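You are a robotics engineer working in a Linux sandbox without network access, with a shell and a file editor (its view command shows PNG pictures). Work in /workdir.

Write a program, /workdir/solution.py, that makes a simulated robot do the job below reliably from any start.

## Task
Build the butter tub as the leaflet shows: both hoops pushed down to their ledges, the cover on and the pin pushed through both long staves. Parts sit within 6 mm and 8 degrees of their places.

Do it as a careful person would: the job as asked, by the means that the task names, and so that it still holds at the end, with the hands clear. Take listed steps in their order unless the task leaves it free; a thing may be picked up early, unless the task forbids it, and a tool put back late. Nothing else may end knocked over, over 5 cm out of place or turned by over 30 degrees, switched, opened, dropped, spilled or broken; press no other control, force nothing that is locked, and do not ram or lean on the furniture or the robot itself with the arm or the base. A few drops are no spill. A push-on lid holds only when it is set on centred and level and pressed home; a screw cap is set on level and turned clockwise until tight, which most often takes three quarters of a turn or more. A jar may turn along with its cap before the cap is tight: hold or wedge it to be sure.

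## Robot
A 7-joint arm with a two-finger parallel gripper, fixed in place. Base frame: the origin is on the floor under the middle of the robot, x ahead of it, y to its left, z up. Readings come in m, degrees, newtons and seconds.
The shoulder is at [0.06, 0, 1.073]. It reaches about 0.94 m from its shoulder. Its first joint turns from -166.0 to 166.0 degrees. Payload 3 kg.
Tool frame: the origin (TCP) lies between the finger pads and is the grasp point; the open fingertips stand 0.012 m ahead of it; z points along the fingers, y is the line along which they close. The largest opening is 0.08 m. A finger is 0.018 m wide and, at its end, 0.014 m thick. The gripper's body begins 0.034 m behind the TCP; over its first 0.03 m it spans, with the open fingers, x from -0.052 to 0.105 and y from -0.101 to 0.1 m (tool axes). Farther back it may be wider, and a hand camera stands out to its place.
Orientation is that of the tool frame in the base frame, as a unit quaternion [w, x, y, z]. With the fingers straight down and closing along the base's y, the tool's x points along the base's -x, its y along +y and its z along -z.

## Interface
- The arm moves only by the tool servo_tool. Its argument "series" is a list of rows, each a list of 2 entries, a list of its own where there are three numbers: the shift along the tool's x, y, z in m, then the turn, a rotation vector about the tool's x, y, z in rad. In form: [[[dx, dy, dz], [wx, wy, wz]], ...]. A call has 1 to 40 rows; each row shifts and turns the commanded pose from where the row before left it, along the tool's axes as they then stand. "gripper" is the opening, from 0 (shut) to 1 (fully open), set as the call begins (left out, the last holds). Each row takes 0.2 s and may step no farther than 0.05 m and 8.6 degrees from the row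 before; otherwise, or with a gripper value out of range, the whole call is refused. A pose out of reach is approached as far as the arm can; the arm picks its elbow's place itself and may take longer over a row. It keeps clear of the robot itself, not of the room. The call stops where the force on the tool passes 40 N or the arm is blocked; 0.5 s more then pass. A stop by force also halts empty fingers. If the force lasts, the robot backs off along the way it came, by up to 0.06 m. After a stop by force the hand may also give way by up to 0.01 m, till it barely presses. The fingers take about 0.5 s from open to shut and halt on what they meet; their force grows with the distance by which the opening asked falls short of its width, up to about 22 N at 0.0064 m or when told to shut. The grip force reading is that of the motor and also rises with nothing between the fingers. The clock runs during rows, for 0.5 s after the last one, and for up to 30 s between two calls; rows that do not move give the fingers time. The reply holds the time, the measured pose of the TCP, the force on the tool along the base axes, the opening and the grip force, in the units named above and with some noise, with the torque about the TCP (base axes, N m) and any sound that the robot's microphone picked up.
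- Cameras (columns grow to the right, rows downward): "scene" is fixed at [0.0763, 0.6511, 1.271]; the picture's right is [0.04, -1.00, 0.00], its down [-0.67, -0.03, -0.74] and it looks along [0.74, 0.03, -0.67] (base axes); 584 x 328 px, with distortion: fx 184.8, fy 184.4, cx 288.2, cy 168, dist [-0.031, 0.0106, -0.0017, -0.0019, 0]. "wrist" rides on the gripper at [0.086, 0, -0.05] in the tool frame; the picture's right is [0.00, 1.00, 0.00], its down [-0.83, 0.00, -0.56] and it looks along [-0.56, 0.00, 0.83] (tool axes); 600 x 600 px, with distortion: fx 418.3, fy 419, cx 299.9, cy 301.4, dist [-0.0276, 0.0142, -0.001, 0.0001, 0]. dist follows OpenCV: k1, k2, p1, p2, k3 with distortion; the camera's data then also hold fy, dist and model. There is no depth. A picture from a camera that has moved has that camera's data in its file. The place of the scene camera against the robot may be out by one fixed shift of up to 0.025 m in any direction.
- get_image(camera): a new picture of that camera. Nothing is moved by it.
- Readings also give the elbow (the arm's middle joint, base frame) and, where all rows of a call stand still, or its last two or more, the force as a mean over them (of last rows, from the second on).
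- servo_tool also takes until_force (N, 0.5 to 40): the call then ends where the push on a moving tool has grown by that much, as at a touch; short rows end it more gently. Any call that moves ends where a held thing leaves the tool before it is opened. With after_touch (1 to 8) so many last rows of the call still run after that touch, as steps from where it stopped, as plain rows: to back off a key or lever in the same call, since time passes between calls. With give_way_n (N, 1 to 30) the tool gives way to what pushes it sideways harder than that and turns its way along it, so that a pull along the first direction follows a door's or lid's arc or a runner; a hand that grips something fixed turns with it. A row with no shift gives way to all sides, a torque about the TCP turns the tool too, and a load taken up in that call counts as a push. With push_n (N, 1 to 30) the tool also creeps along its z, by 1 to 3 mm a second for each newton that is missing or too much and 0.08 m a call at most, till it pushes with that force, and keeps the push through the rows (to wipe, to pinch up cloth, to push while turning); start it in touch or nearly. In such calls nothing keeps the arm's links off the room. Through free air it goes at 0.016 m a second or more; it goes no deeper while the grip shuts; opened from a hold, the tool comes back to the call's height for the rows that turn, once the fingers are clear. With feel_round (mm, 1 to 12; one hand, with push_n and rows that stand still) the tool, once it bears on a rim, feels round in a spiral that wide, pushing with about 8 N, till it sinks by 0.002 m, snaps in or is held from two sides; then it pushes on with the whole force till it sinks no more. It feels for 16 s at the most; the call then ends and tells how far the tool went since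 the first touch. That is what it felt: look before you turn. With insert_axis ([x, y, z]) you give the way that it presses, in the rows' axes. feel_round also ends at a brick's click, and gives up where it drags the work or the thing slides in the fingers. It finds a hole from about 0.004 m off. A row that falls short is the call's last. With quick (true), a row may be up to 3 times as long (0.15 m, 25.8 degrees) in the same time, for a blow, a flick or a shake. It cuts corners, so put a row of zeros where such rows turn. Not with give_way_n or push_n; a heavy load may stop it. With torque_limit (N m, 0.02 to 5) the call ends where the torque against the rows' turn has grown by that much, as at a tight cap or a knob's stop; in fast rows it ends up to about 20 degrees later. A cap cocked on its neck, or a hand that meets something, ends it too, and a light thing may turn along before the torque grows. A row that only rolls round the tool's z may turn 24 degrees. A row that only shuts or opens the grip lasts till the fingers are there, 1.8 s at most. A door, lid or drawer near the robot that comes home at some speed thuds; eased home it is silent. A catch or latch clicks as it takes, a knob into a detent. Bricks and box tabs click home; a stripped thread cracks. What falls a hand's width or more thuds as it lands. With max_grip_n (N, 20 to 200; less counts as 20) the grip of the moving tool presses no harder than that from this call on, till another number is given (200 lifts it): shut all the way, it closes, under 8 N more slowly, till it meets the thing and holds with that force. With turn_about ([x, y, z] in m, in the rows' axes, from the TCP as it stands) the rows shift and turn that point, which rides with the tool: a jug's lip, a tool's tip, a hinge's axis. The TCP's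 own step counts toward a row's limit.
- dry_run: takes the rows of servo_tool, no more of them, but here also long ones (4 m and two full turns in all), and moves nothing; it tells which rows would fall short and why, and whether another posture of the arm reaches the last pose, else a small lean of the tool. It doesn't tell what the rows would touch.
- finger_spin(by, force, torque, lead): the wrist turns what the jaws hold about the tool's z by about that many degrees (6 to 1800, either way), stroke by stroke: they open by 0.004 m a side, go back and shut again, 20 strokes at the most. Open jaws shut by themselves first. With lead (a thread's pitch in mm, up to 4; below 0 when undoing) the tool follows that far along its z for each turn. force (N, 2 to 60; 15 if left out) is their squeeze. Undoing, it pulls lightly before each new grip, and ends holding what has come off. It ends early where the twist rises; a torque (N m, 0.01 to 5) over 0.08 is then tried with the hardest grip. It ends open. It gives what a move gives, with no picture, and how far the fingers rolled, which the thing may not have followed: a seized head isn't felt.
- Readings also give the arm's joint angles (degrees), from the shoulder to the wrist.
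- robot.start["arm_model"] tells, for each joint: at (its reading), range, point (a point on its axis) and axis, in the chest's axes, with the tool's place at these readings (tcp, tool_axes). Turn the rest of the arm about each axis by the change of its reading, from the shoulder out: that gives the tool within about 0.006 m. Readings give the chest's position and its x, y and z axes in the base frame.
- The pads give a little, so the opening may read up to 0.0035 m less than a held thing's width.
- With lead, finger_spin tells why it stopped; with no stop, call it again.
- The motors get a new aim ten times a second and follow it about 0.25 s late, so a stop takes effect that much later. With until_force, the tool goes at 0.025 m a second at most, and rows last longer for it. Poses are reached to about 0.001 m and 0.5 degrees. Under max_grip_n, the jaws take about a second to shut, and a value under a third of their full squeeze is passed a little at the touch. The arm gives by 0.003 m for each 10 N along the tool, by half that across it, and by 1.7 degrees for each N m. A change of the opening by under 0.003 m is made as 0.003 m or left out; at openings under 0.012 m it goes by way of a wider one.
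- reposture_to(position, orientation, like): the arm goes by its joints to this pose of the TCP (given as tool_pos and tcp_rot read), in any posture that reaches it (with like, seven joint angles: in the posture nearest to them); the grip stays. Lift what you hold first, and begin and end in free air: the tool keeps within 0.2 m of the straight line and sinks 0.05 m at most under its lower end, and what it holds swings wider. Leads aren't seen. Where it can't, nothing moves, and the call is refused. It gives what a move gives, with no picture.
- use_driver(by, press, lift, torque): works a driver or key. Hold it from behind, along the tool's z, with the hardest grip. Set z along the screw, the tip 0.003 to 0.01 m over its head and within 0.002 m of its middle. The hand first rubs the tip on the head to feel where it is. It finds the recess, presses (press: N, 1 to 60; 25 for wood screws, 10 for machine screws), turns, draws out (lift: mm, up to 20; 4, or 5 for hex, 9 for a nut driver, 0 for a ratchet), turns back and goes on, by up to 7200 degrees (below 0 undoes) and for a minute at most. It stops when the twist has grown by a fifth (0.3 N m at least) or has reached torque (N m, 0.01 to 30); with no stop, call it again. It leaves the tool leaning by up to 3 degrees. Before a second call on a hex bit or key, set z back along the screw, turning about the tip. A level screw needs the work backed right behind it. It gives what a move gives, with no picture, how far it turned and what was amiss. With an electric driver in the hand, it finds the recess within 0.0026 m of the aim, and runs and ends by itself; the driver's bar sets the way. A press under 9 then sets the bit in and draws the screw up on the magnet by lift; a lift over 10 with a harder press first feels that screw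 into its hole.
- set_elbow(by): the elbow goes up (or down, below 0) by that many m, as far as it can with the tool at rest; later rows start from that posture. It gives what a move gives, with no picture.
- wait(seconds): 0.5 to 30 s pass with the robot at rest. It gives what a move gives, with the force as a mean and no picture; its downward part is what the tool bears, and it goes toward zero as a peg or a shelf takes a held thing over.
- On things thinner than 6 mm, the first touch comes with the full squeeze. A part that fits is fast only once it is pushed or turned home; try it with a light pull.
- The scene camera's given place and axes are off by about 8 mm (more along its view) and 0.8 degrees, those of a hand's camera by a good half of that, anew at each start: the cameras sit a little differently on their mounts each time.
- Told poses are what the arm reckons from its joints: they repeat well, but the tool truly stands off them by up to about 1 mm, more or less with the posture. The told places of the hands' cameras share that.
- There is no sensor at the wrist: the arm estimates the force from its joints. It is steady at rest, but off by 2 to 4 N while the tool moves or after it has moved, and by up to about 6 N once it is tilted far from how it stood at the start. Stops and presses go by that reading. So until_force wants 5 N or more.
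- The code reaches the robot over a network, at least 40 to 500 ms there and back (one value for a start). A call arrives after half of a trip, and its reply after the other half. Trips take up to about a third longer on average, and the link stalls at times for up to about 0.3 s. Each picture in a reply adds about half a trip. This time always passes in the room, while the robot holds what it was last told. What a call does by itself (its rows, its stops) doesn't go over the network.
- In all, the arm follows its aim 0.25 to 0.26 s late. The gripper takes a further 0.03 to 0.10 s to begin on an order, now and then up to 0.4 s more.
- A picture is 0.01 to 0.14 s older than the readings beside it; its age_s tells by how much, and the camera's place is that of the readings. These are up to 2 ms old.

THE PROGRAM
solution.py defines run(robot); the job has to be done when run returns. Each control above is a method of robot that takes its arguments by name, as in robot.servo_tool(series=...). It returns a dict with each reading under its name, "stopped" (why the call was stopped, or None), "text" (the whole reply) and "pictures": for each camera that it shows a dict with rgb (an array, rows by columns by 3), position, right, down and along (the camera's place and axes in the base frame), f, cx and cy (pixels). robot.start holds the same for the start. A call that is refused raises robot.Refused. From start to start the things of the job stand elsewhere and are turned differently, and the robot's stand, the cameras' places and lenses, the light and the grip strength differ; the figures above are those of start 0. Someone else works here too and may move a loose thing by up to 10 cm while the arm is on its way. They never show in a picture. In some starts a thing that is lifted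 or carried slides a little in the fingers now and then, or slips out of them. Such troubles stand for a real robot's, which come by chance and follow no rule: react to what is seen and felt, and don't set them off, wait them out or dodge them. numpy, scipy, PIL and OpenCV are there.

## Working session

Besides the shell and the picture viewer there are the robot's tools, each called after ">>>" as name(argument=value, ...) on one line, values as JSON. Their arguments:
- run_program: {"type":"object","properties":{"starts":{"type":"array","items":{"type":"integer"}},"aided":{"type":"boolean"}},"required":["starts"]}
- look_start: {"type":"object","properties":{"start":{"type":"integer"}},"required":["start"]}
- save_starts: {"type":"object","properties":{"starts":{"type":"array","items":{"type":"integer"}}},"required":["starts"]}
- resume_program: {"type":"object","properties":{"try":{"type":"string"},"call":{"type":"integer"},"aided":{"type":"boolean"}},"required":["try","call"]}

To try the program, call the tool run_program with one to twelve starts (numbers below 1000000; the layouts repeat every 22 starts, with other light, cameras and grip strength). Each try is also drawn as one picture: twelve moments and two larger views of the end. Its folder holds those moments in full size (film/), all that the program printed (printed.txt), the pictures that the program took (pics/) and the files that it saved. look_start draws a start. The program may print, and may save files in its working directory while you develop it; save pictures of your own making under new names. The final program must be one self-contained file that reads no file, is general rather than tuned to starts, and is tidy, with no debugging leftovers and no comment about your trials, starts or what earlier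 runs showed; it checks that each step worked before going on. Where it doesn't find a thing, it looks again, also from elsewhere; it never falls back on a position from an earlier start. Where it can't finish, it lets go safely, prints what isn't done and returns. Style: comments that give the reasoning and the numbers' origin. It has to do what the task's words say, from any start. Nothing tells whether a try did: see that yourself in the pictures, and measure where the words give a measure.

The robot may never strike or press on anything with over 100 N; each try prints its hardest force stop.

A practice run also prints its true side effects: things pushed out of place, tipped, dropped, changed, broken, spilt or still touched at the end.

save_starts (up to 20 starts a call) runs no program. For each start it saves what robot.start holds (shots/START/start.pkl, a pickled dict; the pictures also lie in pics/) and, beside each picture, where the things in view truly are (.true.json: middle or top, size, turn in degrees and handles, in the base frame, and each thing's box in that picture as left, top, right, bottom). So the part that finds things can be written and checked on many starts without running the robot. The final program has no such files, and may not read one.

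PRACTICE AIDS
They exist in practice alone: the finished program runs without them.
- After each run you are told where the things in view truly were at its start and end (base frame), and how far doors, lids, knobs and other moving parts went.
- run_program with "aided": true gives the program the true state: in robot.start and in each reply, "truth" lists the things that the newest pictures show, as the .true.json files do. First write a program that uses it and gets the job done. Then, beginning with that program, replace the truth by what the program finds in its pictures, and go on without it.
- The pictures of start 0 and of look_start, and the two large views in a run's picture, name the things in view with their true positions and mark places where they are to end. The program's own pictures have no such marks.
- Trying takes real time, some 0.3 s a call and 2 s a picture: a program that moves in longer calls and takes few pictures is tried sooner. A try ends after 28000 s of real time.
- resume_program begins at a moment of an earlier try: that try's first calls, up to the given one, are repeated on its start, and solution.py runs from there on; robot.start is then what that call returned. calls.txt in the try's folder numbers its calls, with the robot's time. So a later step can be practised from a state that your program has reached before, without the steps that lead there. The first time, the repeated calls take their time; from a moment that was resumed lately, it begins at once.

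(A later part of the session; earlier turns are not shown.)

View /workdir/pics/a.png

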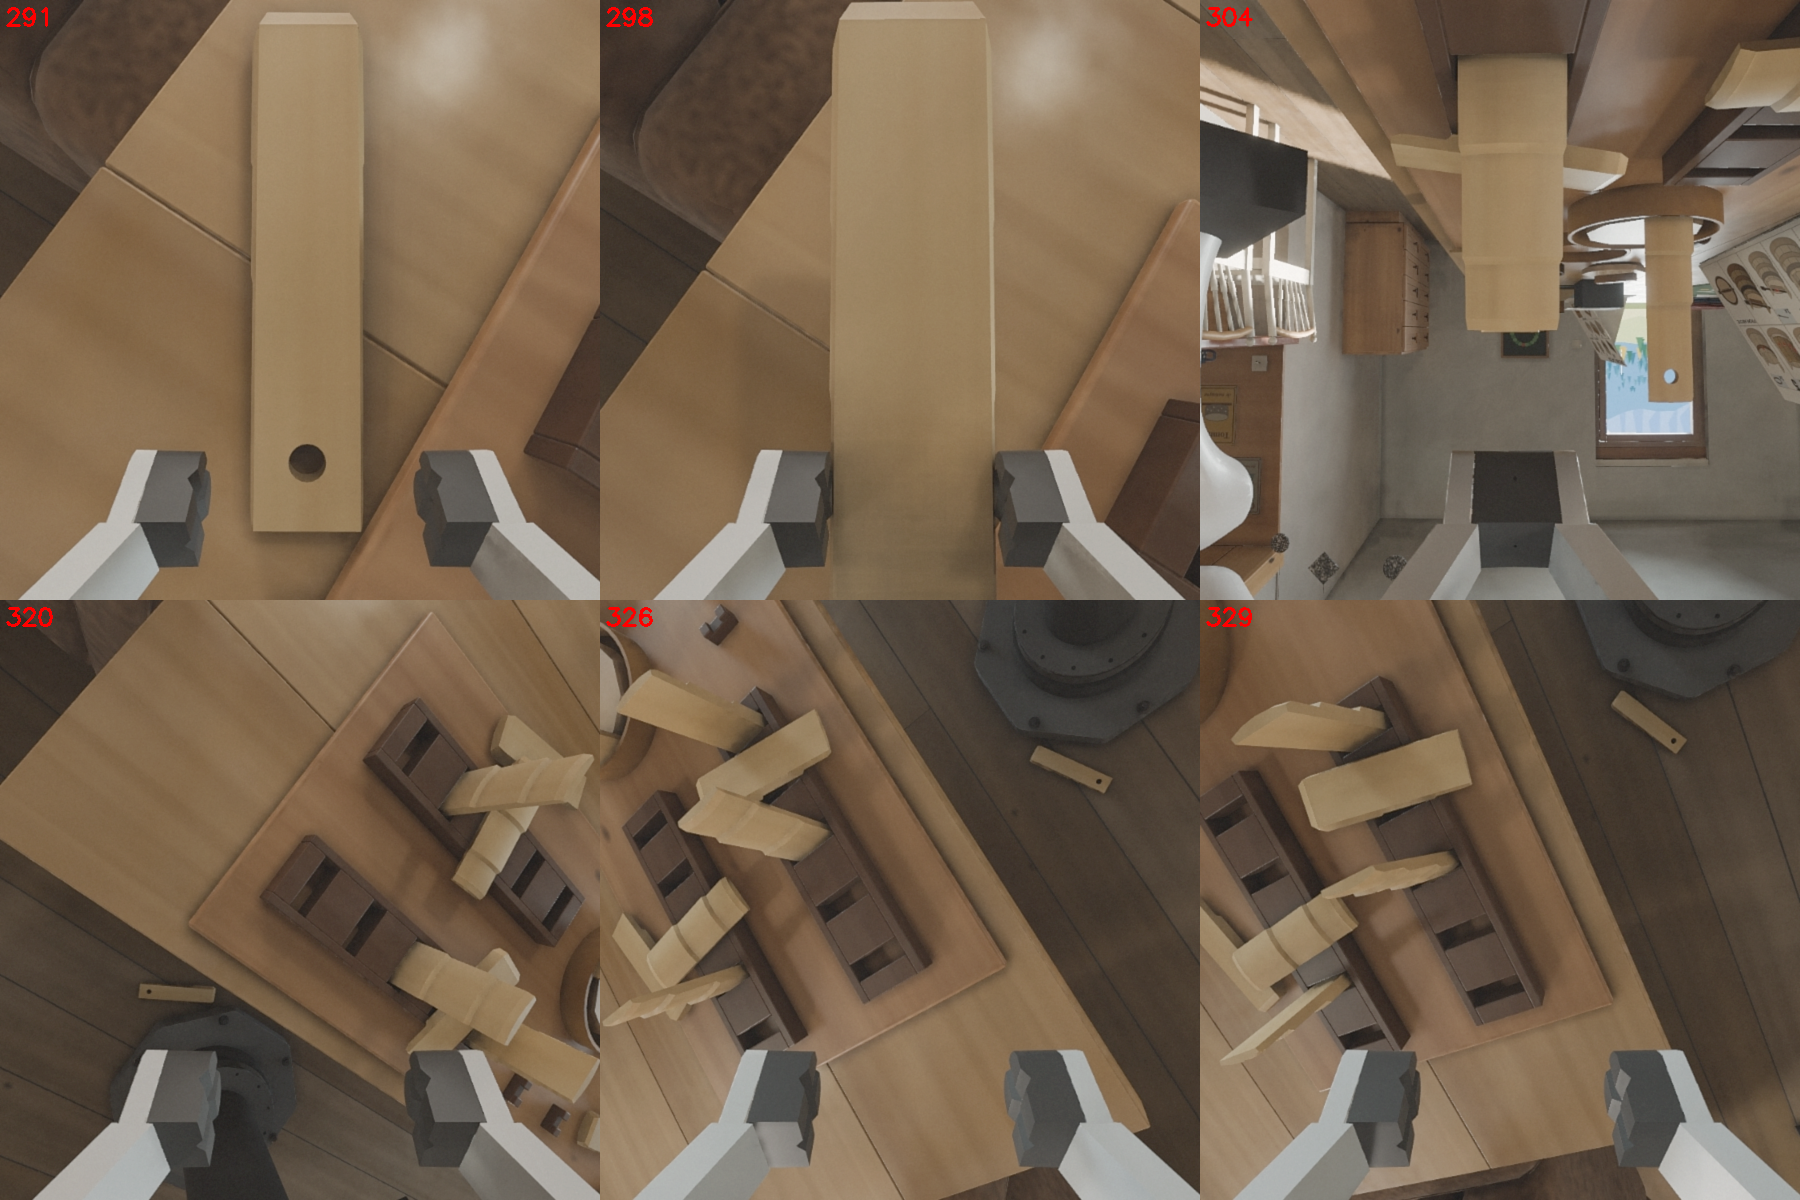

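```bash
cd /workdir; grep -n -A24 "^def slot_places" solution.py; sed -n 2748,2830p solution.py; sed -n 2844,2892p solution.py; cd dev; cat ../runs/0{5[0-4],64}_start*/trace.txt | grep MOVE | grep -o "MOVE [a-z]* [a-z]*.*-> None ([-0-9]*,[-0-9]*,[-0-9]*)" | sed -E 's/MOVE ([a-z]* [a-z]*).*None \(([-0-9]*),([-0-9]*),([-0-9]*)\)/\1 \3 \4/' | awk '{k=$1" "$2" "(($4>50)?"slot":"lying")" "(($3<-100)?"front":"back"); c[k]++} END{for(k in c)print k,c[k]}' | sort; ls -d ../runs/0{5[0-4],64}_start* | wc -l
```

```text
2532:def slot_places(scene, part):
2533-    """The free slots of the racks: a stave stands in one while the hand takes a new grip.
2534-
2535-    It is hardly pressed down there, since that would squeeze it out of a shallow grip.
2536-    """
2537-    places = [Place(scene.board, pose(rot(2, turn), (x * MM, y * MM, 0)) @ pose(p=(-7 * MM, 0, 0)),
2538-                    [0.045 * UP], 1.0, beyond=MM)
2539-              for x, y, turn in product(RACK_SLOTS, RACK_ROWS, (0, np.pi))]
2540-    places = [place for place in places if is_free(place, part, scene, 7 * MM)]
2541-    lying = [p.middle for p in scene.loose if p is not part and p.shape in STAVES and p.T[2, 2] < 0.9]
2542-    for place in places:        # a stave that stands is in the way of those that lie near
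2543-        place.cost += sum(0.15 * np.exp(-norm((middle - place.T[:3, 3])[:2]) / 0.08) for middle in lying)
2544-        place.cost += 6 * max(0, out_from_shoulder(place.T[:3, 3]) - 0.66)
2545-        place.cost += 0.3 * (place.local[1, 3] < -0.1)      # what slips over the front rack may bounce off the table
2546-        place.cost += sum(norm(miss - place.T[:3, 3]) < 0.03 for miss in scene.misses)
2547-    return places
2548-
2549-
2550-def resting(shape, flat_down=True):
2551-    """The pose of a part that lies on the plane z = 0 with its middle over the origin and its length along x."""
2552-    if shape is PIN:                            # on its head and its tip
2553-        R, support = rot(1, 88 * DEG), (9.9, 0, 145)
2554-    elif shape in STAVES and flat_down:
2555-        R, support = axes((1, 0, 0), UP), (0, 0, 0)
2556-    elif shape in STAVES:                       # on its thickest step and its top

@dataclass
class Move:
    """A part to be carried by a plan (the holds to take it and to set it down), slid by motions or pushed by a step."""

    part: Part
    end: np.ndarray
    plan: list = None
    motions: np.ndarray = None
    sinks: bool = False
    step: np.ndarray = None


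@contextmanager
def supposing(part, T):
    actual, part.T = part.T, T
    try:
        yield
    finally:
        part.T = actual


def carry(scene, part, places, then=None, extra=NO_BOXES):
    """The best move of the part to one of the places after which then() holds. With places None, any way to take it."""
    obstacles = np.concatenate([scene.obstacles(part), extra])
    starts, grasps = picks(part, scene.parts(part), obstacles)
    if not starts or places is None:
        plan = cheapest([starts], obstacles)
        return plan and Move(part, part.T, plan)
    ends = drops(part.shape, grasps, places() if callable(places) else places, obstacles)
    for _ in range(5):
        plan = cheapest([starts, ends], obstacles)
        if not plan:
            break
        with supposing(part, plan[1].T):
            good = then is None or then()
        laden = np.concatenate([hand_boxes(plan[0].width), placed(inv(plan[0].grasp), part.shape.boxes)])
        if good and route(plan[0].q_laden, plan[1].q_laden, laden, obstacles) is not None:
            return Move(part, plan[1].T, plan)
        # Where only the way is lacking, the place is still tried with the hand standing otherwise.
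        ends = [hold for hold in ends if not close_to(hold.T, plan[1].T, 0.02, 20 * DEG)
                or good and apart(hold.grasp, plan[1].grasp)[1] > 20 * DEG]
    return None


def lies(part):
    return part.shape is COVER or (part.shape not in HOOPS and abs(part.T[2, 2]) < 0.5)


def among(T, poses):
    return any(close_to(T, other, 0.015, 14 * DEG) for other in poses)


def slide(scene, part, then):
    """The shortest slide of a lying part after which then() holds.

    A stave that leans on its side, by over 27 degrees, would tip when pressed, so it is pushed if that can be done.
    """
    push = part.shape in STAVES and abs(part.T[2, 1]) > 0.45 and nudge(scene, part)
    if push:
        return push
    refused = [end for _, end in scene.slides]
    for motions, end, sinks in slides(scene, part) if lies(part) else ():
        if len(refused) > len(scene.slides) + 60:
            break
        if not among(end, refused):
            with supposing(part, end):
                good = then()
            if good and sliding_path(scene, part, motions):
                return Move(part, end, motions=motions, sinks=sinks)
            refused.append(end)
    return None


def nudge(scene, part):
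    """The best push for a lying part. It is less sure than a slide, but also moves a part that is wedged."""
    for step in nudges(scene, part)[:20] if lies(part) else ():
        end = shifted(part.T, step)
        if not among(end, [end for _, end in scene.slides]) and nudging_path(scene, part, step):
            return Move(part, end, step=step)
    return None


def moves_toward(scene, parts, goals):
    """Ever longer ways to bring one of the parts to a goal; the first move of each, or None."""
    def ready(part):
        return carry(scene, part, goals)

    def nearly_ready(part):
        return carry(scene, part, lambda: goals + stations(scene, part))

    for part in parts:
        yield ready(part)
    for part in parts:
        yield carry(scene, part, lambda: stations(scene, part), lambda: ready(part))
    for part in (p for p in parts if p.shape in STAVES and not nearly_ready(p)):
        yield carry(scene, part, lambda: lying_places(scene, part), lambda: nearly_ready(part))


def set_aside(scene, part, avoid, then=None):
    """A move that takes a part well away from a point."""
    def away(places):
        for place in places:
            place.cost += 2 * np.exp(-norm((place.T[:3, 3] - avoid)[:2]) / 0.12)
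        return [place for place in places if norm((apply(place.T, part.shape.middle) - part.middle)[:2]) > 0.03]

    return ((part.shape in STAVES and carry(scene, part, lambda: away(slot_places(scene, part)), then))
            or carry(scene, part, lambda: away(lying_places(scene, part, [avoid])), then))


def neighbours(scene, part, reach=0.14):
    """The loose parts round a part, the nearest first; those that were moved before come later."""
    near = [(gaps(part.boxes, other.boxes, reach).min(), other) for other in scene.loose if other is not part]
    return [other for gap, other in sorted(near, key=lambda n: n[0] + 0.04 * n[1].shoves)
            if gap < reach and other.shoves < 3]


def shove(scene, other, part, then=None):
    move = set_aside(scene, other, part.middle, then)
    other.shoves += bool(move)
    return move


def making_room(scene, part, wanted):
    """A move for a neighbour without which wanted() would find a move for the part."""
    for other in neighbours(scene, part)[:4]:
        with supposing(other, shifted(other.T, UP)):
            helps = wanted()
        move = helps and shove(scene, other, part, wanted)
        if move:
            return move
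    return None
cover -150 lying back 1
cover 50 lying back 1
dark hoop lying front 3
light hoop lying back 5
light hoop lying front 2
long stave lying back 7
long stave lying front 3
long stave slot back 13
long stave slot front 12
pin -125 lying back 3
pin -150 lying back 2
pin -175 lying back 3
pin -200 lying back 2
pin -50 lying back 1
pin -75 lying back 2
pin 100 lying back 5
pin 25 lying back 2
short stave lying back 20
short stave lying front 47
short stave slot back 173
short stave slot front 109
32
```

```bash
cd /workdir; cmp dev/final_065.py solution.py && echo same; wc solution.py; python -m py_compile solution.py && echo compiles; grep -nE "open\(|pickle|np\.load|imread|imwrite|truth|\.save\(" solution.py | head; grep -niE "#.*\b(trial|start [0-9]|earlier run|try [0-9]|debug)" solution.py | head; sed -n 1,50p solution.py
```

```text
same
  3489  23872 174755 solution.py
compiles
2906:    def slide_to_the_open(part):
"""Builds the butter tub as its leaflet shows: staves, light hoop, dark hoop, cover, pin.

The hand camera is calibrated on the tub's bottom and the racks, and every part is found by fitting
its outline to pictures from several sides. Then one move at a time is planned against boxes round all
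that was seen: a part goes to its place, or first to a rack's slot for a new grip, or is slid clear of
its neighbours. Each move is checked by sight and by touch; if it fails, the scene is looked at anew.
"""

from contextlib import contextmanager
from dataclasses import dataclass
from functools import cached_property, lru_cache, partial
from itertools import islice, product

import cv2
import numpy as np
from scipy.spatial.transform import Rotation

# ------------------------------------------------------------------ geometry
# Lengths are in m and angles in rad unless a name says otherwise. A pose is a
# 4 x 4 matrix. A box is a 5 x 3 array: its three axes, its middle, its half sizes.

MM = 0.001
DEG = np.pi / 180
UP = np.array([0.0, 0.0, 1.0])
norm = np.linalg.norm


def unit(v):
    v = np.asarray(v, float)
    return v / (norm(v, axis=-1, keepdims=True) + 1e-12)


def dot(a, b):
    return np.einsum("...i,...i->...", a, b)


def rot(axis, angle):
    """Rotation matrices about x, y or z (axis 0, 1, 2)."""
    angle = np.asarray(angle, float)
    i, j = (axis + 1) % 3, (axis + 2) % 3
    R = np.zeros(angle.shape + (3, 3))
    R[..., axis, axis] = 1
    R[..., i, i] = R[..., j, j] = np.cos(angle)
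    R[..., j, i] = np.sin(angle)
    R[..., i, j] = -R[..., j, i]
    return R


def from_rotvec(w):
    return Rotation.from_rotvec(w).as_matrix()
```

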